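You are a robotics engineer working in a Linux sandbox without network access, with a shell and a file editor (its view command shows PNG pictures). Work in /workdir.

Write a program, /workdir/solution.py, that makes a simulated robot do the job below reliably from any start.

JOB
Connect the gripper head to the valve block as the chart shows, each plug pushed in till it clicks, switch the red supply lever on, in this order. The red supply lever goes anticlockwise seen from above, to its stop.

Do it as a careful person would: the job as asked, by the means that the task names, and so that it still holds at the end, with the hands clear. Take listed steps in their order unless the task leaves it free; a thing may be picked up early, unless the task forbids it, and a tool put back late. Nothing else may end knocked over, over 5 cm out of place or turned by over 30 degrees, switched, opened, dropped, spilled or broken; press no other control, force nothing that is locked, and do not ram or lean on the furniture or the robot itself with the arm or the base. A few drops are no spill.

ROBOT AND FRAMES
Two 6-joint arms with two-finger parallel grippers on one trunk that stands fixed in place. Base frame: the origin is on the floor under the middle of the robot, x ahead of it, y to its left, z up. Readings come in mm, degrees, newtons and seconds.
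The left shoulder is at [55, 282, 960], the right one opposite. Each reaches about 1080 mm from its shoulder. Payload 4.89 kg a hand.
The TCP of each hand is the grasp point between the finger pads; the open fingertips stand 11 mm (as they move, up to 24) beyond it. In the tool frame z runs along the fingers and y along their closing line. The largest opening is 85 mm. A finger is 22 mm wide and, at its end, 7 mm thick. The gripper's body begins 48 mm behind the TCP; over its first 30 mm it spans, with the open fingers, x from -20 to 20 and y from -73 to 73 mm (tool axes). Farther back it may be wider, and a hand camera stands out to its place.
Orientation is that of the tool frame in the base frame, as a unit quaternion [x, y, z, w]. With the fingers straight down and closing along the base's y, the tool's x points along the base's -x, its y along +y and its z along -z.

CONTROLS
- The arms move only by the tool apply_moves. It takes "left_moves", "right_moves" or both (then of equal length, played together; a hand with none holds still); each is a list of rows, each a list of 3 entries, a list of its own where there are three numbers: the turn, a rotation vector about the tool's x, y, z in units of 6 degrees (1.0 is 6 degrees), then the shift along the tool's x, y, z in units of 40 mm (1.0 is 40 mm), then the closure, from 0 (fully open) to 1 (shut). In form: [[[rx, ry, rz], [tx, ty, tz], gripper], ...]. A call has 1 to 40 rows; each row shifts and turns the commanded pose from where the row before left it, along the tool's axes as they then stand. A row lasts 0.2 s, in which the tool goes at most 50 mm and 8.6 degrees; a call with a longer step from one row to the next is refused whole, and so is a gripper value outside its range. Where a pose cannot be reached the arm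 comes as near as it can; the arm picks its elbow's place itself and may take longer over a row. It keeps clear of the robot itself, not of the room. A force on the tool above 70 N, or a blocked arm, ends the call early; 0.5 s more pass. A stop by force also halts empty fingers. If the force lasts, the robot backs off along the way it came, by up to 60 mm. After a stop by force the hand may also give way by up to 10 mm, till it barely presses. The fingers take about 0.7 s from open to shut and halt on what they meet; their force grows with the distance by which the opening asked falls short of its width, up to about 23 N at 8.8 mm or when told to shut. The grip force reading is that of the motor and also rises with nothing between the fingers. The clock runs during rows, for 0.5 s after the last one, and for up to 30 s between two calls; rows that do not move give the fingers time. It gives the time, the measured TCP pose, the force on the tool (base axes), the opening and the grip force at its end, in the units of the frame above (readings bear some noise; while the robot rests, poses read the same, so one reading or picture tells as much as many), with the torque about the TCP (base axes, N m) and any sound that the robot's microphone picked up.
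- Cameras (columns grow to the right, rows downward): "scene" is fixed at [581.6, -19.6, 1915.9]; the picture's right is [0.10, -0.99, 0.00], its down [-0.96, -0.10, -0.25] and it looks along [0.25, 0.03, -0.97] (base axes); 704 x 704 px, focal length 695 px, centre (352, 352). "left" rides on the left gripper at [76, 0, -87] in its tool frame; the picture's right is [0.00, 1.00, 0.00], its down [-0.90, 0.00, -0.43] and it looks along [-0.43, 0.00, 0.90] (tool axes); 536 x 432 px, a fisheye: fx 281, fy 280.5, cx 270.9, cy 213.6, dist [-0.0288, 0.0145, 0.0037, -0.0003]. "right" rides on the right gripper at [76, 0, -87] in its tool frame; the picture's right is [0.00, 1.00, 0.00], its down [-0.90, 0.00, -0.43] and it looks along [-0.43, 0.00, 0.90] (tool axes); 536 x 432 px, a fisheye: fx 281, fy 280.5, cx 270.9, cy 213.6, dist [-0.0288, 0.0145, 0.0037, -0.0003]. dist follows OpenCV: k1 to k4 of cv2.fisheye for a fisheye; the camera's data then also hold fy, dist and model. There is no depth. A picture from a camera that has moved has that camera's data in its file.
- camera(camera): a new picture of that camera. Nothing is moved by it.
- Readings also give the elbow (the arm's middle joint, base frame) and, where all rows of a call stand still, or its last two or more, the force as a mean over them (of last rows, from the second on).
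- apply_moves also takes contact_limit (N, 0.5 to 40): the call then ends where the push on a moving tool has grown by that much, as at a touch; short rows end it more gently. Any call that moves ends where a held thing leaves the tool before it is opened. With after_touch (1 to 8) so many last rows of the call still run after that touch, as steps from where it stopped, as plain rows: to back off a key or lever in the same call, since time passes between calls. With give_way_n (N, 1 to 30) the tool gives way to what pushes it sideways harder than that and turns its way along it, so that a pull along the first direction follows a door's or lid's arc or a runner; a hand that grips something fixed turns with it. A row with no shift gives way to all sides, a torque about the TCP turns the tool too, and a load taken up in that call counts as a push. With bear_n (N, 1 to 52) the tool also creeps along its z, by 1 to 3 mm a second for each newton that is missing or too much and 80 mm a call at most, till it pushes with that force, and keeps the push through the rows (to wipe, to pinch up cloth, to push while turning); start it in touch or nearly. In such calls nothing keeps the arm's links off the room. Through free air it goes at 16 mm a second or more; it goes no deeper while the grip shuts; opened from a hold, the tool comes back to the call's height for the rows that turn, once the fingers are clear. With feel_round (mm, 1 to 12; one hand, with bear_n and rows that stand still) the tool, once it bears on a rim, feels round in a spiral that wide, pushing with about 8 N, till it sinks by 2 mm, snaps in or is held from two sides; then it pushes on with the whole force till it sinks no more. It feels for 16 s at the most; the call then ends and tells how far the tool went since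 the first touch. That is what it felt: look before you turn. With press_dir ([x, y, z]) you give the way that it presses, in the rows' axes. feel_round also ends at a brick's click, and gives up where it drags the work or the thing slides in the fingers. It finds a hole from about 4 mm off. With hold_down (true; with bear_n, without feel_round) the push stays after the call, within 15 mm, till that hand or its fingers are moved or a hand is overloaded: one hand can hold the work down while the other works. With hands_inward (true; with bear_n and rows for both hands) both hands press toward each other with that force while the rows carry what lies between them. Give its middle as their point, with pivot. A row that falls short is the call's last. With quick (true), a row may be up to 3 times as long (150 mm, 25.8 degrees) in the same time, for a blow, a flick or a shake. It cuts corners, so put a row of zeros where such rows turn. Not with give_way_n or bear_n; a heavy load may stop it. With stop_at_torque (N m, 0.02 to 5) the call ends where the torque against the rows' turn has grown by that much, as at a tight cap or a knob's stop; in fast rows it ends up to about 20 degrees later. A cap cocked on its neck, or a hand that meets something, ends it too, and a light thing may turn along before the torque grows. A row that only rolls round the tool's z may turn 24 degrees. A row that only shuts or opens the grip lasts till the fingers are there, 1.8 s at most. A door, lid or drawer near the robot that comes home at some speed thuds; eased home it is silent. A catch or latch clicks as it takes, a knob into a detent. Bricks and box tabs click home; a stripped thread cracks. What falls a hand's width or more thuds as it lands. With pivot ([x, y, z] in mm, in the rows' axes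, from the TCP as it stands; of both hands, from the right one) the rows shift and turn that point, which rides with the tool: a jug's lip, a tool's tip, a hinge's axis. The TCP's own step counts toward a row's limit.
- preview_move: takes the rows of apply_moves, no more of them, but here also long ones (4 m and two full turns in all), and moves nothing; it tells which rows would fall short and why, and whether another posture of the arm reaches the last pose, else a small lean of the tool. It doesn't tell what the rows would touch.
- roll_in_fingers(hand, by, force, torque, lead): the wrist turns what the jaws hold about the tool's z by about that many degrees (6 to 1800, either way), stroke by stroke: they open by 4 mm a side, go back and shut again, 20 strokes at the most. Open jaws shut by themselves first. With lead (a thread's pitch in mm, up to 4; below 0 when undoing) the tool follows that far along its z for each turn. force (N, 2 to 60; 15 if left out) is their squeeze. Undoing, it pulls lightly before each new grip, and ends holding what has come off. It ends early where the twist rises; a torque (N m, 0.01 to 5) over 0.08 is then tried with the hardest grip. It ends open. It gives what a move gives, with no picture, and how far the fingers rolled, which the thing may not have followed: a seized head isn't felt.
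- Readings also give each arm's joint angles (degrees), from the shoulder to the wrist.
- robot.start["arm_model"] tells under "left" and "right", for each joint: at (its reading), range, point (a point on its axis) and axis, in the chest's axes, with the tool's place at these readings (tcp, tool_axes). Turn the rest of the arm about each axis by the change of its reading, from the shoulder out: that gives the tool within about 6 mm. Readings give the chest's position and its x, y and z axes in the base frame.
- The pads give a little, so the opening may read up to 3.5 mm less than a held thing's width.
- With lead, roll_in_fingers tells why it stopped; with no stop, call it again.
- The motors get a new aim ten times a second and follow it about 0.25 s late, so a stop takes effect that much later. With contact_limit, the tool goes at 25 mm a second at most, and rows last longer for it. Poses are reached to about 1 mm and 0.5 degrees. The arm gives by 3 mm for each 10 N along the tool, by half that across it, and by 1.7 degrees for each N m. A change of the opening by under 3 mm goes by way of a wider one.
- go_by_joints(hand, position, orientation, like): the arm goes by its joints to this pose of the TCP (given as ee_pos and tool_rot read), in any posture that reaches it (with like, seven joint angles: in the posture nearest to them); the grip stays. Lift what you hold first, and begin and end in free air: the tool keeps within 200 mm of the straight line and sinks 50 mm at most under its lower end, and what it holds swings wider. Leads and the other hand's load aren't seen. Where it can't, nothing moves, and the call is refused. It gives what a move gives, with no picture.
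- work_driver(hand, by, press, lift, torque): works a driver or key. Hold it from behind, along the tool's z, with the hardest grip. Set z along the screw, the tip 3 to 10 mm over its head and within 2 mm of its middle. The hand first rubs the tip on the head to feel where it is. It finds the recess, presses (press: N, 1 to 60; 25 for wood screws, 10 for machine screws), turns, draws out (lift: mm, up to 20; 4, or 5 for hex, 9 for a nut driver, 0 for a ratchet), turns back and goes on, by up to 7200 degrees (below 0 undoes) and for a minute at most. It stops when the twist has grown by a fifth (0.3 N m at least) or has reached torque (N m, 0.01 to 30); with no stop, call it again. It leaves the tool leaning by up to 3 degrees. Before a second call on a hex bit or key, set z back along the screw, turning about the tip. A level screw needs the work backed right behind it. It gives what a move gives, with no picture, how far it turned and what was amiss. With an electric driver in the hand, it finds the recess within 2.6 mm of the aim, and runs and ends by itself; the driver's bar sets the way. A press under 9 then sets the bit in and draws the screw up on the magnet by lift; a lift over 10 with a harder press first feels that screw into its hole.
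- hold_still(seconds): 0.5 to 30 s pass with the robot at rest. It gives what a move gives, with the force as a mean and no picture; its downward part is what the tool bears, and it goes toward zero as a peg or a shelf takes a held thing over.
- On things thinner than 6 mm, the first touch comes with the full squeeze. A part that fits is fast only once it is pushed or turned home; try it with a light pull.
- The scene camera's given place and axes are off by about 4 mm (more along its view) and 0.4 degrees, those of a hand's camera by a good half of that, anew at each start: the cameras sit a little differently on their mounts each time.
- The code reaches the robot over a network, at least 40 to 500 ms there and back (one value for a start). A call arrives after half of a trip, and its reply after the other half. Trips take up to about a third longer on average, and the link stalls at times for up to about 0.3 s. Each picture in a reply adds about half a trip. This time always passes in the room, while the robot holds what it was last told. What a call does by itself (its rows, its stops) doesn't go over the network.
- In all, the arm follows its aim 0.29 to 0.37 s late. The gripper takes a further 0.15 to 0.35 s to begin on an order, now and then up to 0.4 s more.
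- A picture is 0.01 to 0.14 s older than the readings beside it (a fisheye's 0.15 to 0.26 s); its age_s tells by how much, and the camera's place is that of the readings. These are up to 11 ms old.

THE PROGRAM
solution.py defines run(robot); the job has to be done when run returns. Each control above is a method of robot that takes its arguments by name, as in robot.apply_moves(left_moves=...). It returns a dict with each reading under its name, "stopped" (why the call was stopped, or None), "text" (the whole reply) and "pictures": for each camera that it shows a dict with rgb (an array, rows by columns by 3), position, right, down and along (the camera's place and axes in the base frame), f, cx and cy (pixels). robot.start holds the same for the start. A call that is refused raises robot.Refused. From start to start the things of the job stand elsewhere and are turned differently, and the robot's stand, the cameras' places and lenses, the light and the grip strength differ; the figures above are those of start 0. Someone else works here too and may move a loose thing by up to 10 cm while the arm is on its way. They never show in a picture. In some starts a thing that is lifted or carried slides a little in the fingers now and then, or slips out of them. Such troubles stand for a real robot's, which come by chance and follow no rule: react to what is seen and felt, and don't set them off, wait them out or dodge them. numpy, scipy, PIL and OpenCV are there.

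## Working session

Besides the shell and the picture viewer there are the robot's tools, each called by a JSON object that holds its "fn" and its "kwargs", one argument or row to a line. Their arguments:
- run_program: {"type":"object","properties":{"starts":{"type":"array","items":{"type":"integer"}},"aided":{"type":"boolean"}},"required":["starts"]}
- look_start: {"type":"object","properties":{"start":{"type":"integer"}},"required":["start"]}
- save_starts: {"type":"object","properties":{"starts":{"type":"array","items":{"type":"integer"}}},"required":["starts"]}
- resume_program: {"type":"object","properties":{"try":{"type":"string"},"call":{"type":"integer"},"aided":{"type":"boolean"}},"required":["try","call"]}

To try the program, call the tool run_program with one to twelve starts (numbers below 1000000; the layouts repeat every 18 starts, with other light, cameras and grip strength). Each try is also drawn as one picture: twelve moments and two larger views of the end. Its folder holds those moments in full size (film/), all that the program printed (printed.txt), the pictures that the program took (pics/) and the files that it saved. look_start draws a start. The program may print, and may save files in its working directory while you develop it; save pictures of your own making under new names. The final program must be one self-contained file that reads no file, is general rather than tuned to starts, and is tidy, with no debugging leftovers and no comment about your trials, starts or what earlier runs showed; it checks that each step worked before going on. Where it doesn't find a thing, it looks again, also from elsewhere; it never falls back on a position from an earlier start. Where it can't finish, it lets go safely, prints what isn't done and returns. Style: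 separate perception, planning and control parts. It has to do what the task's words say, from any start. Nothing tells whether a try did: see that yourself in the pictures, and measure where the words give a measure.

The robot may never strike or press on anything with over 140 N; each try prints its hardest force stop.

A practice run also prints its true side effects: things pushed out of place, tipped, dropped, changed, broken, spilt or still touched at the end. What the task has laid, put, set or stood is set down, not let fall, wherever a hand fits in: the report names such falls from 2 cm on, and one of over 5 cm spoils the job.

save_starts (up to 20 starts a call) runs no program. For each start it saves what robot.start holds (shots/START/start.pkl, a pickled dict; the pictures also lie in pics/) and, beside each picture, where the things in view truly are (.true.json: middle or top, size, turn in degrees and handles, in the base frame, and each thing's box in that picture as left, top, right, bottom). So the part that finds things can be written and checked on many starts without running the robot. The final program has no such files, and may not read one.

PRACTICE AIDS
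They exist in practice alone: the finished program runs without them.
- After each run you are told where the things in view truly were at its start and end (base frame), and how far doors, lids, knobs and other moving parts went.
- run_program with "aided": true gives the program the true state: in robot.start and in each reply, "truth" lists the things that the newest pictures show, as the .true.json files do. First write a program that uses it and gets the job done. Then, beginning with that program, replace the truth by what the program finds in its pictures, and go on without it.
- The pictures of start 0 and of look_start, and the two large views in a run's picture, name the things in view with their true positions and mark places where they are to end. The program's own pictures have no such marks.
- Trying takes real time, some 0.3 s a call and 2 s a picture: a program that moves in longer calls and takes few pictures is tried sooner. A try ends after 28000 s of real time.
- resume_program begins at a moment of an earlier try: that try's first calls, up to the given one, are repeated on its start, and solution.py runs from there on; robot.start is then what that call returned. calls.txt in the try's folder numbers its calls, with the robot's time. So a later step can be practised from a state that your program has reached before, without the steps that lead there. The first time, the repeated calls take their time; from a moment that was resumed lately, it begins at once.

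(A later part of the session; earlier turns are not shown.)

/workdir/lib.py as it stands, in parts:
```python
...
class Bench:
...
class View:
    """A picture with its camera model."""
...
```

{"fn": "run_program", "kwargs": {
  "starts": [1,2,7,10,13,16]
}}

```text
start 1: the program ran to its end; ended at 41 s after 29 calls; force stops 0; side effects: none; picture: runs/006_start1/film.png
truly, at the start (base frame, mm): blue air line middle [806.0, 286.0, 733.0]; air coupling middle [960.0, 275.0, 737.0], turned -99.0 degrees; air coupling middle [886.0, 255.0, 737.0], turned -99.0 degrees; blue air line middle [940.0, 140.0, 733.0]; air coupling middle [1065.0, 222.0, 737.0], turned -53.0 degrees; air coupling middle [1028.0, 155.0, 737.0], turned -53.0 degrees; blue air line middle [680.0, 116.0, 732.0]; air coupling middle [833.0, 109.0, 737.0], turned -97.0 degrees; air coupling middle [760.0, 87.0, 737.0], turned -97.0 degrees; blue air line middle [890.0, -405.0, 734.0]; air coupling middle [977.0, -392.0, 737.0], turned -89.0 degrees; air coupling middle [1039.0, -407.0, 737.0], turned -84.0 degrees; grey sensor lead middle [907.0, -431.0, 739.0]; sensor plug middle [977.0, -465.0, 737.0], turned 75.0 degrees; sensor plug middle [1046.0, -499.0, 738.0], turned 59.0 degrees; grey sensor lead middle [785.0, -559.0, 733.0]
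truly, at the end (base frame, mm): blue air line middle [806.0, 286.0, 733.0]; air coupling middle [960.0, 275.0, 737.0], turned -99.0 degrees; air coupling middle [886.0, 255.0, 737.0], turned -99.0 degrees; blue air line middle [940.0, 140.0, 733.0]; air coupling middle [1065.0, 222.0, 737.0], turned -53.0 degrees; air coupling middle [1028.0, 155.0, 737.0], turned -53.0 degrees; blue air line middle [680.0, 116.0, 732.0]; air coupling middle [833.0, 109.0, 737.0], turned -97.0 degrees; air coupling middle [760.0, 87.0, 737.0], turned -97.0 degrees; blue air line middle [890.0, -405.0, 734.0]; air coupling middle [977.0, -392.0, 737.0], turned -89.0 degrees; air coupling middle [1039.0, -407.0, 737.0], turned -84.0 degrees; grey sensor lead middle [907.0, -431.0, 739.0]; sensor plug middle [977.0, -465.0, 737.0], turned 75.0 degrees; sensor plug middle [1046.0, -499.0, 738.0], turned 59.0 degrees; grey sensor lead middle [785.0, -559.0, 733.0]
Bench(origin=array([ 861.92, -132.58,  728.85]), yaw=np.float64(1.6819065629929937))
(np.float64(32.181159054499176), np.float64(10.76829346550984))
(np.float64(2.498521222263207), np.float64(27.04974349997557))
(np.float64(187.70925792431865), np.float64(25.415612978780082))
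(np.float64(139.30232981948689), np.float64(-5.4539366453103))
(np.float64(81.61657760277251), np.float64(56.473521775552804))
(np.float64(66.05723955206724), np.float64(26.02139086349554))
(np.float64(55.67732638735754), np.float64(11.36411104552051))
(np.float64(111.16401064471665), np.float64(-5.347261911586807))
(np.float64(311.3769250123789), np.float64(-1.65154025865901))
(np.float64(227.87433662808314), np.float64(29.620434966412606))
(np.float64(236.06916732583932), np.float64(-33.53310179010665))
(np.float64(177.13943366906062), np.float64(-3.8604030756909347))
calibration 50 [9, 5, 9, 5, 7, 4, 8, 3] [0.28 0.52] [ 862.75 -130.11  730.21    0.14    1.03    0.02   -2.68   -0.43   -0.13   -0.18    2.05   -0.03    8.85   -0.18   -0.03   -0.04]
(Bench(origin=array([ 862.75, -130.11,  730.21]), yaw=np.float64(0.14243384722926786)), {'left': array([ 1.03,  0.02, -2.68, -0.43, -0.13, -0.18]), 'right': array([ 2.05, -0.03,  8.85, -0.18, -0.03, -0.04])})

start 2: the program ran to its end; ended at 44 s after 29 calls; force stops 0; side effects: none; picture: runs/006_start2/film.png
truly, at the start (base frame, mm): blue air line middle [356.0, 141.0, 733.0]; air coupling middle [478.0, 234.0, 737.0], turned -57.0 degrees; air coupling middle [436.0, 170.0, 737.0], turned -57.0 degrees; blue air line middle [530.0, 184.0, 733.0]; air coupling middle [629.0, 302.0, 737.0], turned -45.0 degrees; air coupling middle [602.0, 231.0, 737.0], turned -45.0 degrees; blue air line middle [620.0, 136.0, 734.0]; air coupling middle [718.0, 229.0, 737.0], turned -30.0 degrees; air coupling middle [710.0, 153.0, 737.0], turned -30.0 degrees; blue air line middle [983.0, -242.0, 733.0]; air coupling middle [1003.0, -160.0, 737.0], turned -26.0 degrees; air coupling middle [1062.0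, -110.0, 737.0], turned -26.0 degrees; grey sensor lead middle [889.0, -421.0, 733.0]; sensor plug middle [928.0, -345.0, 737.0], turned -40.0 degrees; sensor plug middle [996.0, -311.0, 737.0], turned -39.0 degrees; grey sensor lead middle [993.0, -441.0, 733.0]
truly, at the end (base frame, mm): blue air line middle [356.0, 141.0, 733.0]; air coupling middle [478.0, 234.0, 737.0], turned -57.0 degrees; air coupling middle [436.0, 170.0, 737.0], turned -57.0 degrees; blue air line middle [530.0, 184.0, 733.0]; air coupling middle [629.0, 302.0, 737.0], turned -45.0 degrees; air coupling middle [602.0, 231.0, 737.0], turned -45.0 degrees; blue air line middle [620.0, 136.0, 734.0]; air coupling middle [718.0, 229.0, 737.0], turned -30.0 degrees; air coupling middle [710.0, 153.0, 737.0], turned -30.0 degrees; blue air line middle [983.0, -242.0, 733.0]; air coupling middle [1003.0, -160.0, 737.0], turned -26.0 degrees; air coupling middle [1062.0, -110.0, 737.0], turned -26.0 degrees; grey sensor lead middle [889.0, -421.0, 733.0]; sensor plug middle [928.0, -345.0, 737.0], turned -40.0 degrees; sensor plug middle [996.0, -311.0, 737.0], turned -39.0 degrees; grey sensor lead middle [993.0, -441.0, 733.0]
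Bench(origin=array([740.65, -80.94, 722.09]), yaw=np.float64(45.911560434446386))
(np.float64(285.3158646412378), np.float64(64.40381449315822))
(np.float64(103.07979486083116), np.float64(76.87511281850242))
(np.float64(183.86725158145953), np.float64(88.19073233267362))
   ended early: None [615.5 -82.  907.8] [592.07 -76.23 862.09]
(np.float64(243.7304813722185), np.float64(50.614966424010404))
(np.float64(66.97818310384298), np.float64(113.60388504026176))
(np.float64(165.68199337541068), np.float64(77.61876205905662))
(np.float64(-25.334495421302904), np.float64(45.70881591495086))
(np.float64(159.81171510432318), np.float64(36.56622464180768))
(np.float64(311.014155698841), np.float64(44.619484683945466))
(np.float64(200.2115917238575), np.float64(73.04325432009159))
(np.float64(333.9883526442223), np.float64(11.034593548008461))
(np.float64(211.99962749202325), np.float64(38.277922894421046))
calibration 46 [5, 5, 9, 4, 7, 4, 9, 3] [0.16 0.3 ] [737.58 -82.37 729.88  44.89   1.33  -0.15   1.3   -0.24  -0.    -0.04   0.54  -0.51   1.18   0.08   0.09   0.29]
(Bench(origin=array([737.58, -82.37, 729.88]), yaw=np.float64(44.89369509904684)), {'left': array([ 1.33, -0.15,  1.3 , -0.24, -0.  , -0.04]), 'right': array([ 0.54, -0.51,  1.18,  0.08,  0.09,  0.29])})

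start 7: the program ran to its end; ended at 44 s after 29 calls; force stops 0; side effects: none; picture: runs/006_start7/film.png
truly, at the start (base frame, mm): blue air line middle [741.0, 369.0, 733.0]; air coupling middle [894.0, 388.0, 737.0], turned -88.0 degrees; air coupling middle [825.0, 353.0, 737.0], turned -88.0 degrees; blue air line middle [895.0, 396.0, 733.0]; air coupling middle [1040.0, 344.0, 737.0], turned -115.0 degrees; air coupling middle [963.0, 345.0, 737.0], turned -113.0 degrees; blue air line middle [717.0, 272.0, 733.0]; air coupling middle [866.0, 310.0, 737.0], turned -80.0 degrees; air coupling middle [803.0, 268.0, 737.0], turned -80.0 degrees; blue air line middle [948.0, -189.0, 735.0]; air coupling middle [1017.0, -125.0, 737.0], turned -119.0 degrees; air coupling middle [1063.0, -186.0, 737.0], turned -119.0 degrees; grey sensor lead middle [858.0, -330.0, 733.0]; sensor plug middle [940.0, -308.0, 737.0], turned -85.0 degrees; sensor plug middle [1012.0, -333.0, 737.0], turned -88.0 degrees; grey sensor lead middle [847.0, -375.0, 733.0]
truly, at the end (base frame, mm): blue air line middle [741.0, 369.0, 733.0]; air coupling middle [894.0, 388.0, 737.0], turned -88.0 degrees; air coupling middle [825.0, 353.0, 737.0], turned -88.0 degrees; blue air line middle [895.0, 396.0, 733.0]; air coupling middle [1040.0, 344.0, 737.0], turned -115.0 degrees; air coupling middle [963.0, 345.0, 737.0], turned -113.0 degrees; blue air line middle [717.0, 272.0, 733.0]; air coupling middle [866.0, 310.0, 737.0], turned -80.0 degrees; air coupling middle [803.0, 268.0, 737.0], turned -80.0 degrees; blue air line middle [948.0, -189.0, 735.0]; air coupling middle [1017.0, -125.0, 737.0], turned -119.0 degrees; air coupling middle [1063.0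, -186.0, 737.0], turned -119.0 degrees; grey sensor lead middle [858.0, -330.0, 733.0]; sensor plug middle [940.0, -308.0, 737.0], turned -85.0 degrees; sensor plug middle [1012.0, -333.0, 737.0], turned -88.0 degrees; grey sensor lead middle [847.0, -375.0, 733.0]
Bench(origin=array([851.73,   5.28, 736.28]), yaw=np.float64(0.9703712416173085))
(np.float64(65.59821213280998), np.float64(0.290477813638657))
(np.float64(74.35111976816574), np.float64(17.651656683367705))
(np.float64(271.75384692745433), np.float64(15.128865455010601))
(np.float64(207.2472655023147), np.float64(-16.145020868284526))
(np.float64(176.71233712419973), np.float64(46.74079422339963))
(np.float64(142.56794312297427), np.float64(16.3774744281507))
(np.float64(55.084727721094396), np.float64(0.8660313298411468))
(np.float64(69.17106258006038), np.float64(-16.24760530143781))
(np.float64(266.9529516634019), np.float64(-13.590205507362363))
(np.float64(199.95667171967057), np.float64(17.601270882209775))
(np.float64(174.24122477578737), np.float64(-45.11207529072373))
(np.float64(136.811217701258), np.float64(-14.960266412809212))
calibration 31 [6, 5, 6, 3, 3, 3, 4, 1] [0.22 0.4 ] [862.33  20.12 727.99  -0.07   3.05   0.73  -0.63   0.01  -0.21   0.08  -3.31  -1.05  -3.24   0.07  -0.1   -0.12]
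None

start 10: the program ran to its end; ended at 43 s after 29 calls; force stops 0; side effects: none; picture: runs/006_start10/film.png
truly, at the start (base frame, mm): blue air line middle [931.0, 504.0, 732.0]; air coupling middle [1082.0, 475.0, 737.0], turned -106.0 degrees; air coupling middle [1006.0, 465.0, 737.0], turned -106.0 degrees; blue air line middle [761.0, 445.0, 733.0]; air coupling middle [910.0, 407.0, 737.0], turned -109.0 degrees; air coupling middle [834.0, 400.0, 737.0], turned -109.0 degrees; blue air line middle [711.0, 393.0, 733.0]; air coupling middle [860.0, 355.0, 737.0], turned -109.0 degrees; air coupling middle [784.0, 348.0, 737.0], turned -109.0 degrees; blue air line middle [689.0, -147.0, 733.0]; air coupling middle [774.0, -143.0, 737.0], turned -100.0 degrees; air coupling middle [838.0, -185.0, 737.0], turned -100.0 degrees; grey sensor lead middle [933.0, -164.0, 736.0]; sensor plug middle [1014.0, -170.0, 737.0], turned -117.0 degrees; sensor plug middle [1063.0, -229.0, 737.0], turned -117.0 degrees; grey sensor lead middle [870.0, -238.0, 733.0]
truly, at the end (base frame, mm): blue air line middle [931.0, 504.0, 732.0]; air coupling middle [1082.0, 475.0, 737.0], turned -106.0 degrees; air coupling middle [1006.0, 465.0, 737.0], turned -106.0 degrees; blue air line middle [761.0, 445.0, 733.0]; air coupling middle [910.0, 407.0, 737.0], turned -109.0 degrees; air coupling middle [834.0, 400.0, 737.0], turned -109.0 degrees; blue air line middle [711.0, 393.0, 733.0]; air coupling middle [860.0, 355.0, 737.0], turned -109.0 degrees; air coupling middle [784.0, 348.0, 737.0], turned -109.0 degrees; blue air line middle [689.0, -147.0, 733.0]; air coupling middle [774.0, -143.0, 737.0], turned -100.0 degrees; air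 coupling middle [838.0, -185.0, 737.0], turned -100.0 degrees; grey sensor lead middle [933.0, -164.0, 736.0]; sensor plug middle [1014.0, -170.0, 737.0], turned -117.0 degrees; sensor plug middle [1063.0, -229.0, 737.0], turned -117.0 degrees; grey sensor lead middle [870.0, -238.0, 733.0]
Bench(origin=array([863.38,  73.87, 727.47]), yaw=np.float64(1.1505944070086658))
(np.float64(66.49110479283547), np.float64(-4.460963971363191))
(np.float64(93.74894437295916), np.float64(12.792736867325143))
(np.float64(292.0361343495473), np.float64(9.79044193822849))
(np.float64(219.7648811293176), np.float64(-21.509992936025938))
(np.float64(203.90970162906444), np.float64(41.52360734288932))
(np.float64(160.0149779324645), np.float64(11.423891073817426))
(np.float64(33.802926127083765), np.float64(-3.7457132707016667))
(np.float64(31.099689856447753), np.float64(-20.2861994652582))
(np.float64(222.51113109388177), np.float64(-17.998706270563783))
(np.float64(162.24504888234378), np.float64(12.923672722495349))
(np.float64(124.66910325765718), np.float64(-49.160307364839426))
(np.float64(94.94682478387074), np.float64(-19.112859813244402))
calibration 53 [9, 5, 9, 4, 7, 5, 9, 5] [0.19 0.36] [863.15  69.17 728.56  -0.05  -0.6    0.06  -1.61  -0.17   0.04   0.03  -0.73  -1.16   3.4    0.14   0.15  -0.12]
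(Bench(origin=array([863.15,  69.17, 728.56]), yaw=np.float64(-0.05211432450512758)), {'left': array([-0.6 ,  0.06, -1.61, -0.17,  0.04,  0.03]), 'right': array([-0.73, -1.16,  3.4 ,  0.14,  0.15, -0.12])})

start 13: the program ran to its end; ended at 52 s after 29 calls; force stops 0; side effects: none; picture: runs/006_start13/film.png
truly, at the start (base frame, mm): blue air line middle [740.0, 452.0, 733.0]; air coupling middle [893.0, 440.0, 737.0], turned -99.0 degrees; air coupling middle [819.0, 420.0, 737.0], turned -99.0 degrees; blue air line middle [862.0, 381.0, 737.0]; air coupling middle [1005.0, 396.0, 737.0], turned 110.0 degrees; air coupling middle [942.0, 342.0, 737.0], turned 62.0 degrees; blue air line middle [854.0, 334.0, 733.0]; air coupling middle [1000.0, 285.0, 737.0], turned -115.0 degrees; air coupling middle [923.0, 285.0, 737.0], turned -110.0 degrees; blue air line middle [856.0, -218.0, 735.0]; air coupling middle [946.0, -200.0, 737.0], turned -116.0 degrees; air coupling middle [995.0, -259.0, 737.0], turned -116.0 degrees; grey sensor lead middle [709.0, -313.0, 733.0]; sensor plug middle [791.0, -291.0, 737.0], turned -88.0 degrees; sensor plug middle [862.0, -319.0, 737.0], turned -88.0 degrees; grey sensor lead middle [756.0, -408.0, 733.0]
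truly, at the end (base frame, mm): blue air line middle [740.0, 452.0, 733.0]; air coupling middle [893.0, 440.0, 737.0], turned -99.0 degrees; air coupling middle [819.0, 420.0, 737.0], turned -99.0 degrees; blue air line middle [862.0, 381.0, 737.0]; air coupling middle [1005.0, 396.0, 737.0], turned 110.0 degrees; air coupling middle [942.0, 342.0, 737.0], turned 62.0 degrees; blue air line middle [854.0, 334.0, 733.0]; air coupling middle [1000.0, 285.0, 737.0], turned -115.0 degrees; air coupling middle [923.0, 285.0, 737.0], turned -110.0 degrees; blue air line middle [856.0, -218.0, 735.0]; air coupling middle [946.0, -200.0, 737.0], turned -116.0 degrees; air coupling middle [995.0, -259.0, 737.0], turned -116.0 degrees; grey sensor lead middle [709.0, -313.0, 733.0]; sensor plug middle [791.0, -291.0, 737.0], turned -88.0 degrees; sensor plug middle [862.0, -319.0, 737.0], turned -88.0 degrees; grey sensor lead middle [756.0, -408.0, 733.0]
Bench(origin=array([808.02,  23.71, 728.75]), yaw=np.float64(0.2850776450212255))
(np.float64(107.9337341452325), np.float64(-1.8429063088712936))
(np.float64(121.48480619980035), np.float64(16.504562143814084))
(np.float64(320.6169233972053), np.float64(13.848642124838548))
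(np.float64(254.87793691061427), np.float64(-17.832765517541265))
(np.float64(225.5177788094378), np.float64(46.02696524459944))
(np.float64(190.77729104719106), np.float64(15.143211094387242))
(np.float64(97.77389123612613), np.float64(-1.2183597321549633))
(np.float64(100.25388608573815), np.float64(-19.285867898983618))
(np.float64(296.4523739468606), np.float64(-16.950705951399613))
(np.float64(235.345898205681), np.float64(14.608973989210105))
(np.float64(197.95937352089607), np.float64(-48.87427007903857))
(np.float64(168.5303459818391), np.float64(-18.005368605586987))
calibration 54 [9, 5, 9, 5, 8, 5, 9, 4] [0.21 0.38] [812.57  20.27 729.86   0.16  -0.32   0.39  -1.87  -0.34  -0.15  -0.05  -1.06   0.41  -3.97  -0.18   0.18   0.1 ]
(Bench(origin=array([812.57,  20.27, 729.86]), yaw=np.float64(0.15824200478323205)), {'left': array([-0.32,  0.39, -1.87, -0.34, -0.15, -0.05]), 'right': array([-1.06,  0.41, -3.97, -0.18,  0.18,  0.1 ])})

start 16: the program ran to its end; ended at 43 s after 29 calls; force stops 0; side effects: none; picture: runs/006_start16/film.png
truly, at the start (base frame, mm): blue air line middle [340.0, 144.0, 732.0]; air coupling middle [469.0, 228.0, 737.0], turned -62.0 degrees; air coupling middle [422.0, 167.0, 737.0], turned -62.0 degrees; blue air line middle [376.0, 71.0, 733.0]; air coupling middle [509.0, 149.0, 737.0], turned -64.0 degrees; air coupling middle [459.0, 91.0, 737.0], turned -64.0 degrees; blue air line middle [673.0, 88.0, 787.0]; air coupling middle [717.0, 189.0, 737.0], turned -14.0 degrees; air coupling middle [731.0, 114.0, 737.0], turned -14.0 degrees; blue air line middle [967.0, -345.0, 733.0]; air coupling middle [991.0, -271.0, 737.0], turned -9.0 degrees; air coupling middle [1032.0, -207.0, 737.0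], turned -9.0 degrees; grey sensor lead middle [962.0, -252.0, 733.0]; sensor plug middle [979.0, -169.0, 737.0], turned -24.0 degrees; sensor plug middle [1037.0, -118.0, 737.0], turned -24.0 degrees; grey sensor lead middle [955.0, -500.0, 733.0]
truly, at the end (base frame, mm): blue air line middle [340.0, 144.0, 732.0]; air coupling middle [469.0, 228.0, 737.0], turned -62.0 degrees; air coupling middle [422.0, 167.0, 737.0], turned -62.0 degrees; blue air line middle [376.0, 71.0, 733.0]; air coupling middle [509.0, 149.0, 737.0], turned -64.0 degrees; air coupling middle [459.0, 91.0, 737.0], turned -64.0 degrees; blue air line middle [673.0, 88.0, 787.0]; air coupling middle [717.0, 189.0, 737.0], turned -14.0 degrees; air coupling middle [731.0, 114.0, 737.0], turned -14.0 degrees; blue air line middle [967.0, -345.0, 733.0]; air coupling middle [991.0, -271.0, 737.0], turned -9.0 degrees; air coupling middle [1032.0, -207.0, 737.0], turned -9.0 degrees; grey sensor lead middle [962.0, -252.0, 733.0]; sensor plug middle [979.0, -169.0, 737.0], turned -24.0 degrees; sensor plug middle [1037.0, -118.0, 737.0], turned -24.0 degrees; grey sensor lead middle [955.0, -500.0, 733.0]
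Bench(origin=array([742.51, -82.18, 721.89]), yaw=np.float64(45.772122119425646))
(np.float64(283.57652954938305), np.float64(64.24968339766829))
(np.float64(101.37625731789115), np.float64(76.72418312590275))
(np.float64(182.5697352277516), np.float64(87.96571863639952))
   ended early: None [612.4 -82.3 901.5] [593.94 -77.11 861.89]
(np.float64(242.0306789256016), np.float64(50.43150445332117))
(np.float64(65.48038471966868), np.float64(113.42833545328547))
(np.float64(163.83688926730588), np.float64(77.4595020495546))
(np.float64(-26.323101256230757), np.float64(45.67148316337516))
(np.float64(158.80517877189072), np.float64(36.533072396555895))
(np.float64(309.77017806649405), np.float64(44.55242845337322))
(np.float64(199.0288787761731), np.float64(72.9929533184263))
(np.float64(332.6564102438409), np.float64(10.995589153475148))
(np.float64(210.7524260771405), np.float64(38.24028004295614))
calibration 48 [7, 5, 8, 4, 8, 4, 9, 3] [0.22 0.57] [736.97 -82.9  729.5   45.11  -0.96  -1.57   4.79  -0.47  -0.37  -0.06   0.25   1.06  -2.51  -0.16   0.24  -0.29]
(Bench(origin=array([736.97, -82.9 , 729.5 ]), yaw=np.float64(45.10534205936291)), {'left': array([-0.96, -1.57,  4.79, -0.47, -0.37, -0.06]), 'right': array([ 0.25,  1.06, -2.51, -0.16,  0.24, -0.29])})
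```

```bash
cd /workdir; ls runs runs/*start16
```

```text
runs:
002_start0
003_start0
004_start0
005_start0
006_start1
006_start10
006_start13
006_start16
006_start2
006_start7

runs/006_start16:
calls.txt
data.pkl
film
film.png
pics
printed.txt
solution.py
```

```bash
cd /workdir; cat > tmp/data.py <<'E'
import sys; sys.path.insert(0,'/workdir')
from lib import *
import pickle,json,time,glob
np.set_printoptions(precision=2,suppress=True,linewidth=200)
def mk(d):
    v=View.__new__(View); v.__dict__.update(d); return v
def load(run):
    D=pickle.load(open(run+'/data.pkl','rb'))
    for k in D:
        if k=='views': D[k]=[(s,mk(v)) for s,v in D[k]]
        elif k=='start': D[k]=[mk(v) for v in D[k]]
        elif k=='coarse': D[k]=Bench(**D[k])
        else: D[k]=mk(D[k])
    return D
def png(f):
    p=json.load(open(f[:-4]+'.json')); p['rgb']=cv2.imread(f)[...,::-1].copy(); return View(p)
def tile(ims,cols):
    h=max(i.shape[0] for i in ims); w=max(i.shape[1] for i in ims)
    ims=[cv2.copyMakeBorder(i,0,h-i.shape[0],0,w-i.shape[1],0) for i in ims]
    while len(ims)%cols: ims.append(np.zeros_like(ims[0]))
    return np.vstack([np.hstack(ims[i:i+cols]) for i in range(0,len(ims),cols)])
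def save(im,f='/workdir/tmp/z.png'): cv2.imwrite(f,np.ascontiguousarray(im[...,::-1]) if im.ndim==3 else im)
RUNS={i:f'/workdir/runs/006_start{i}' for i in [1,2,7,10,13,16]}
E
cd tmp; python3 -c "
from data import *
ims=[]
for i,k in [(16,'side_left'),(7,'side_right'),(13,'side_left'),(10,'front_right'),(7,'chart'),(2,'chart')]:
    ims.append(load(RUNS[i])[k].rgb[::-1,::-1].copy())
save(tile(ims,3))
"
```

```text
(no output)
```

View /workdir/tmp/z.png

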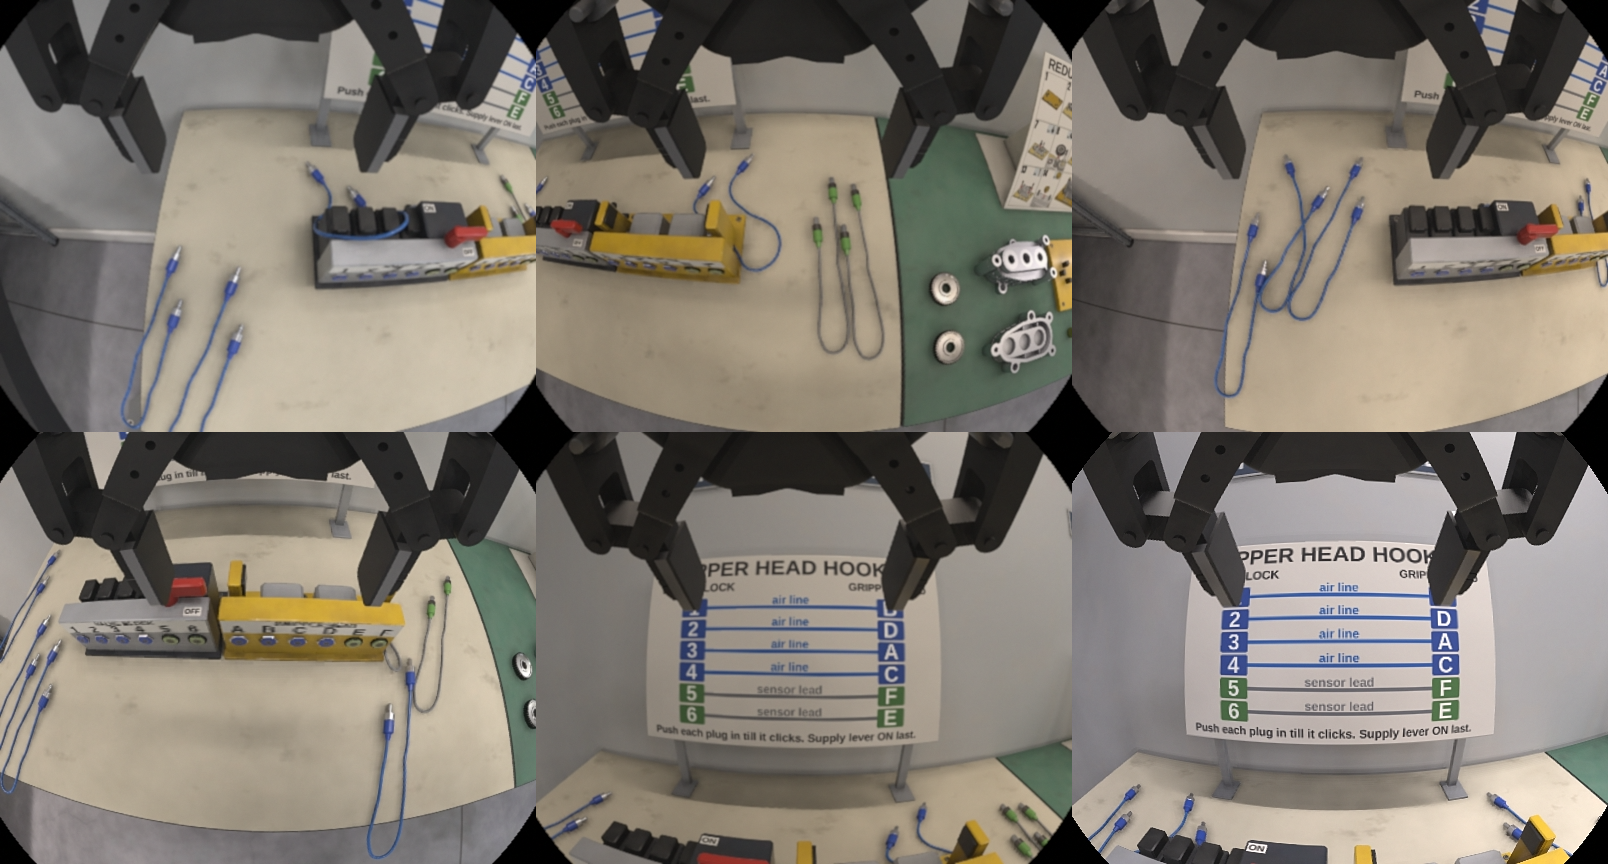

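```bash
cd /workdir && ls -la . src tmp runs && cat build.sh && cat src/10_geometry.py
```

```text
.:
total 76
drwxr-xr-x  8 agent agent  4096 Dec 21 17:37 .
drwxr-xr-x 22 root  root   4096 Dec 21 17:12 ..
-rwxr-xr-x  1 agent agent    81 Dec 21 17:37 build.sh
-rw-r--r--  1 agent agent 18667 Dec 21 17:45 lib.py
drwxr-xr-x  2 agent agent  4096 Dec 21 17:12 pics
drwxr-xr-x 12 agent agent  4096 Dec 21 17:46 runs
drwxr-xr-x 20 agent agent  4096 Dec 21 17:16 shots
-rw-r--r--  1 agent agent 20202 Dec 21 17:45 solution.py
drwxr-xr-x  2 agent agent  4096 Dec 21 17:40 src
drwxr-xr-x  3 agent agent  4096 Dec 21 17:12 start0
drwxr-xr-x  2 agent agent  4096 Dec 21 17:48 tmp

runs:
total 48
drwxr-xr-x 12 agent agent 4096 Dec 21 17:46 .
drwxr-xr-x  8 agent agent 4096 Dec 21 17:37 ..
drwxr-xr-x  4 agent agent 4096 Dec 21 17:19 002_start0
drwxr-xr-x  4 agent agent 4096 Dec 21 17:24 003_start0
drwxr-xr-x  4 agent agent 4096 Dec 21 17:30 004_start0
drwxr-xr-x  4 agent agent 4096 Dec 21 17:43 005_start0
drwxr-xr-x  4 agent agent 4096 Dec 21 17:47 006_start1
drwxr-xr-x  4 agent agent 4096 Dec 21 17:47 006_start10
drwxr-xr-x  4 agent agent 4096 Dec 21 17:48 006_start13
drwxr-xr-x  4 agent agent 4096 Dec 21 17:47 006_start16
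drwxr-xr-x  4 agent agent 4096 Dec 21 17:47 006_start2
drwxr-xr-x  4 agent agent 4096 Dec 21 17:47 006_start7

src:
total 32
drwxr-xr-x 2 agent agent 4096 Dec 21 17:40 .
drwxr-xr-x 8 agent agent 4096 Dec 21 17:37 ..
-rw-r--r-- 1 agent agent 7321 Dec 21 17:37 10_geometry.py
-rw-r--r-- 1 agent agent 4047 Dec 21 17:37 20_perception.py
-rw-r--r-- 1 agent agent 3053 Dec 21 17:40 21_ports.py
-rw-r--r-- 1 agent agent 4246 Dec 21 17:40 40_control.py

tmp:
total 12808
drwxr-xr-x 2 agent agent    4096 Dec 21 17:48 .
drwxr-xr-x 8 agent agent    4096 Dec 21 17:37 ..
-rw-r--r-- 1 agent agent    2271 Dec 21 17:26 base.py
-rw-r--r-- 1 agent agent    2131 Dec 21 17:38 bench.pkl
-rw-r--r-- 1 agent agent    1074 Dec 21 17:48 data.py
-rw-r--r-- 1 agent agent    2020 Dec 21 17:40 e1.py
-rw-r--r-- 1 agent agent    1535 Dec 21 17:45 e2.py
-rw-r--r-- 1 agent agent    1701 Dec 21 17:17 geo.py
-rw-r--r-- 1 agent agent 3078091 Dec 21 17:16 m0.png
-rw-r--r-- 1 agent agent 3041963 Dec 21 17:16 m1.png
-rw-r--r-- 1 agent agent 3061532 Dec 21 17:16 m2.png
-rw-r--r-- 1 agent agent     452 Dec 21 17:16 mont.py
-rw-r--r-- 1 agent agent 1684039 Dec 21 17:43 s.png
-rw-r--r-- 1 agent agent     811 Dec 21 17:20 sheet.py
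-rw-r--r-- 1 agent agent    1875 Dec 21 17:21 t1.py
-rw-r--r-- 1 agent agent    1542 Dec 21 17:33 t2.py
-rw-r--r-- 1 agent agent    1084 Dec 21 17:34 t3.py
-rw-r--r-- 1 agent agent     836 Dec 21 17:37 t4.py
-rw-r--r-- 1 agent agent    1190 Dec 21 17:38 t5.py
-rw-r--r-- 1 agent agent 1790978 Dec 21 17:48 z.png
-rw-r--r-- 1 agent agent  384770 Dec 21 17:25 z2.png
#!/bin/bash
cd /workdir
cat src/[0-9]*.py > lib.py
cat lib.py "$@" > solution.py
"""Hook a gripper head up to a valve block as the chart shows, then switch the supply on.

Lengths are in mm, angles in degrees, forces in N.  The "bench" frame has its origin on the
table top between the two blocks, in the plane of the port mouths; x points into the ports,
y to the left and z up.
"""
import copy
import itertools
from dataclasses import dataclass

import cv2
import numpy as np
from scipy import ndimage
from scipy.optimize import least_squares, linear_sum_assignment, minimize
from scipy.spatial.transform import Rotation

# ======================================================================================
# Shapes of the parts
# ======================================================================================

AIR, SENSOR = "air line", "sensor lead"
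VALVE_PORTS, HEAD_PORTS = "123456", "ABCDEF"
PORT_Y = dict(zip(VALVE_PORTS + HEAD_PORTS, np.r_[195:24:-34, -25:-196:-34].astype(float)))
PORT_KIND = dict(zip(VALVE_PORTS + HEAD_PORTS, ([AIR] * 4 + [SENSOR] * 2) * 2))
PORT_Z = 45.0
BAR_Z = 86.0
LEVER_PIVOT = np.array([30.0, 52.0, 108.0])

# Boxes in the bench frame, as (low corner, high corner).
BLOCK_BOXES = [((-4, -219, 0), (104, 219, 5)), ((2, -213, 0), (34, 213, 87)),
               ((34, -205, 0), (90, 208, 94)), ((85, 40, 0), (112, 75, 70)),
               ((18, 5, 86), (42, 70, 117))]

# Along a plug's axis, from its middle: strain relief, coloured body, collar, pin.
PLUG_TAIL, BODY_REAR, BODY_FRONT, COLLAR_FRONT, PLUG_TIP = -24.0, -14.0, 2.0, 11.0, 24.0
PLUG_RADIUS = 7.0
CABLE_RADIUS = 2.0
SEATED_DEPTH = 12.0

FINGER_REACH, FINGER_HALF_WIDTH, FINGER_THICKNESS, FULL_OPENING = 24.0, 11.0, 7.0, 85.0
UP = np.array([0.0, 0.0, 1.0])


# ======================================================================================
# Geometry
# ======================================================================================

def wrap(angle):
    return (angle + 180.0) % 360.0 - 180.0


def heading(yaw):
    return np.array([np.cos(np.radians(yaw)), np.sin(np.radians(yaw)), 0.0])


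def bearing(vector):
    return np.degrees(np.arctan2(vector[1], vector[0]))


def turned(yaw):
    return np.column_stack([heading(yaw), heading(yaw + 90.0), UP])


def tool_axes(yaw, tilt):
    """Fingers down, swung forward by tilt; the camera looks along yaw."""
    c, s = np.cos(np.radians(tilt)), np.sin(np.radians(tilt))
    return turned(yaw) @ np.array([[-c, 0.0, s], [0.0, 1.0, 0.0], [-s, 0.0, -c]])


def grid(*axes):
    return np.stack(np.meshgrid(*axes, indexing="ij"), axis=-1).astype(float)


def box_distance(points, boxes):
    gaps = [np.maximum(np.maximum(np.subtract(low, points), points - np.array(high)), 0.0)
            for low, high in boxes]
    return np.min([np.linalg.norm(gap, axis=-1) for gap in gaps], axis=0)


@dataclass
class Bench:
    origin: np.ndarray
    yaw: float

    def world(self, points):
        return np.asarray(points, float) @ turned(self.yaw).T + self.origin

    def local(self, points):
        return (np.asarray(points, float) - self.origin) @ turned(self.yaw)

    def port(self, name):
        return self.world([0.0, PORT_Y[name], PORT_Z])

    @property
    def table_z(self):
        return self.origin[2]


class View:
    """A picture with its camera model."""

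    def __init__(self, picture):
        self.rgb = np.asarray(picture["rgb"])
        self.position = np.array(picture["position"], float)
        left, _, right = np.linalg.svd(np.array([picture[k] for k in ("right", "down", "along")], float).T)
        self.axes = left @ right
        self.focal = np.array([picture["f"], picture.get("fy", picture["f"])], float)
        self.centre = np.array([picture["cx"], picture["cy"]], float)
        self.fisheye = picture.get("model") == "fisheye"
        self.dist = np.array(picture.get("dist", np.zeros(4)), float)[:4]

    def remounted(self, error):
        """The same view, with the camera shifted and turned in its own axes."""
        view = copy.copy(self)
        view.position = self.position + self.axes @ error[:3]
        view.axes = self.axes @ Rotation.from_rotvec(error[3:], degrees=True).as_matrix()
        return view

    def _stretch(self, angle):
        return np.polyval(np.r_[self.dist[::-1], 1.0], angle * angle)

    def project(self, points):
        q = (np.asarray(points, float) - self.position) @ self.axes
        if self.fisheye:
            radius = np.hypot(q[..., 0], q[..., 1]) + 1e-9
            angle = np.minimum(np.arctan2(radius, q[..., 2]), 1.5)
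            scale = angle * self._stretch(angle) / radius
        else:
            scale = 1.0 / np.maximum(q[..., 2], 1e-3)
        return self.centre + self.focal * q[..., :2] * scale[..., None]

    def rays(self, pixels):
        xy = (np.asarray(pixels, float) - self.centre) / self.focal
        radius = np.linalg.norm(xy, axis=-1) + 1e-9
        angle = radius if self.fisheye else np.arctan(radius)
        for _ in range(6 if self.fisheye else 0):
            angle = radius / self._stretch(angle)
        local = np.concatenate([xy * (np.sin(angle) / radius)[..., None], np.cos(angle)[..., None]], axis=-1)
        return local @ self.axes.T

    def at_height(self, pixels, z):
        rays = self.rays(pixels)
        return self.position + rays * ((z - self.position[2]) / np.minimum(rays[..., 2], -1e-3))[..., None]

    def sample(self, image, points):
        """Values of an image of this view at a 2-D array of points in the room; 0 outside."""
        pixels = self.project(points).astype(np.float32)
        return cv2.remap(image, pixels[..., 0], pixels[..., 1], cv2.INTER_LINEAR)


class Kinematics:
    """Reach of one arm, from the joint axes that the robot reports."""

    def __init__(self, start, side):
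        model = start["arm_model"][side]
        points, axes = np.array(model["point"], float), np.array(model["axis"], float)
        chest = np.array(start["chest position"], float)
        tool_z = np.array(model["tool_axes"][2], float)
        wrist = points[5] + axes[5] * ((points[6] - points[5]) @ axes[5])
        in_plane = lambda a, b: np.linalg.norm(np.cross(points[a] - points[b], axes[1]))
        self.base = chest + points[0]
        self.offset = (wrist - points[0]) @ axes[1]
        self.upper_arm, self.forearm = in_plane(3, 1), in_plane(4, 3)
        self.wrist_link = np.linalg.norm(wrist - points[5])
        self.tool_length = (np.array(model["tcp"]) - wrist) @ tool_z

    def posture(self, position, yaw, tilt):
        """Length in hand before the elbow is straight, and the last joint's turn from its middle."""
        axes = tool_axes(yaw, tilt)
        wrist = position - self.tool_length * axes[:, 2] - self.base
        plane = bearing(wrist) - np.degrees(np.arcsin(np.clip(self.offset / np.hypot(*wrist[:2]), -1, 1)))
        link = np.cross(axes[:, 2], heading(plane + 90.0))
        link /= np.linalg.norm(link)
        spare = self.upper_arm + self.forearm - np.linalg.norm(wrist - self.wrist_link * link - self.offset * heading(plane + 90.0))
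        roll = np.degrees(np.arctan2(-link @ axes[:, 1], -link @ axes[:, 0]))
        return spare, (yaw - plane) + wrap(roll - (yaw - plane))

    def reaches(self, position, yaw, tilt, margin=8.0):
        spare, roll = self.posture(position, yaw, tilt)
        return spare > margin and abs(roll) < 170.0
```

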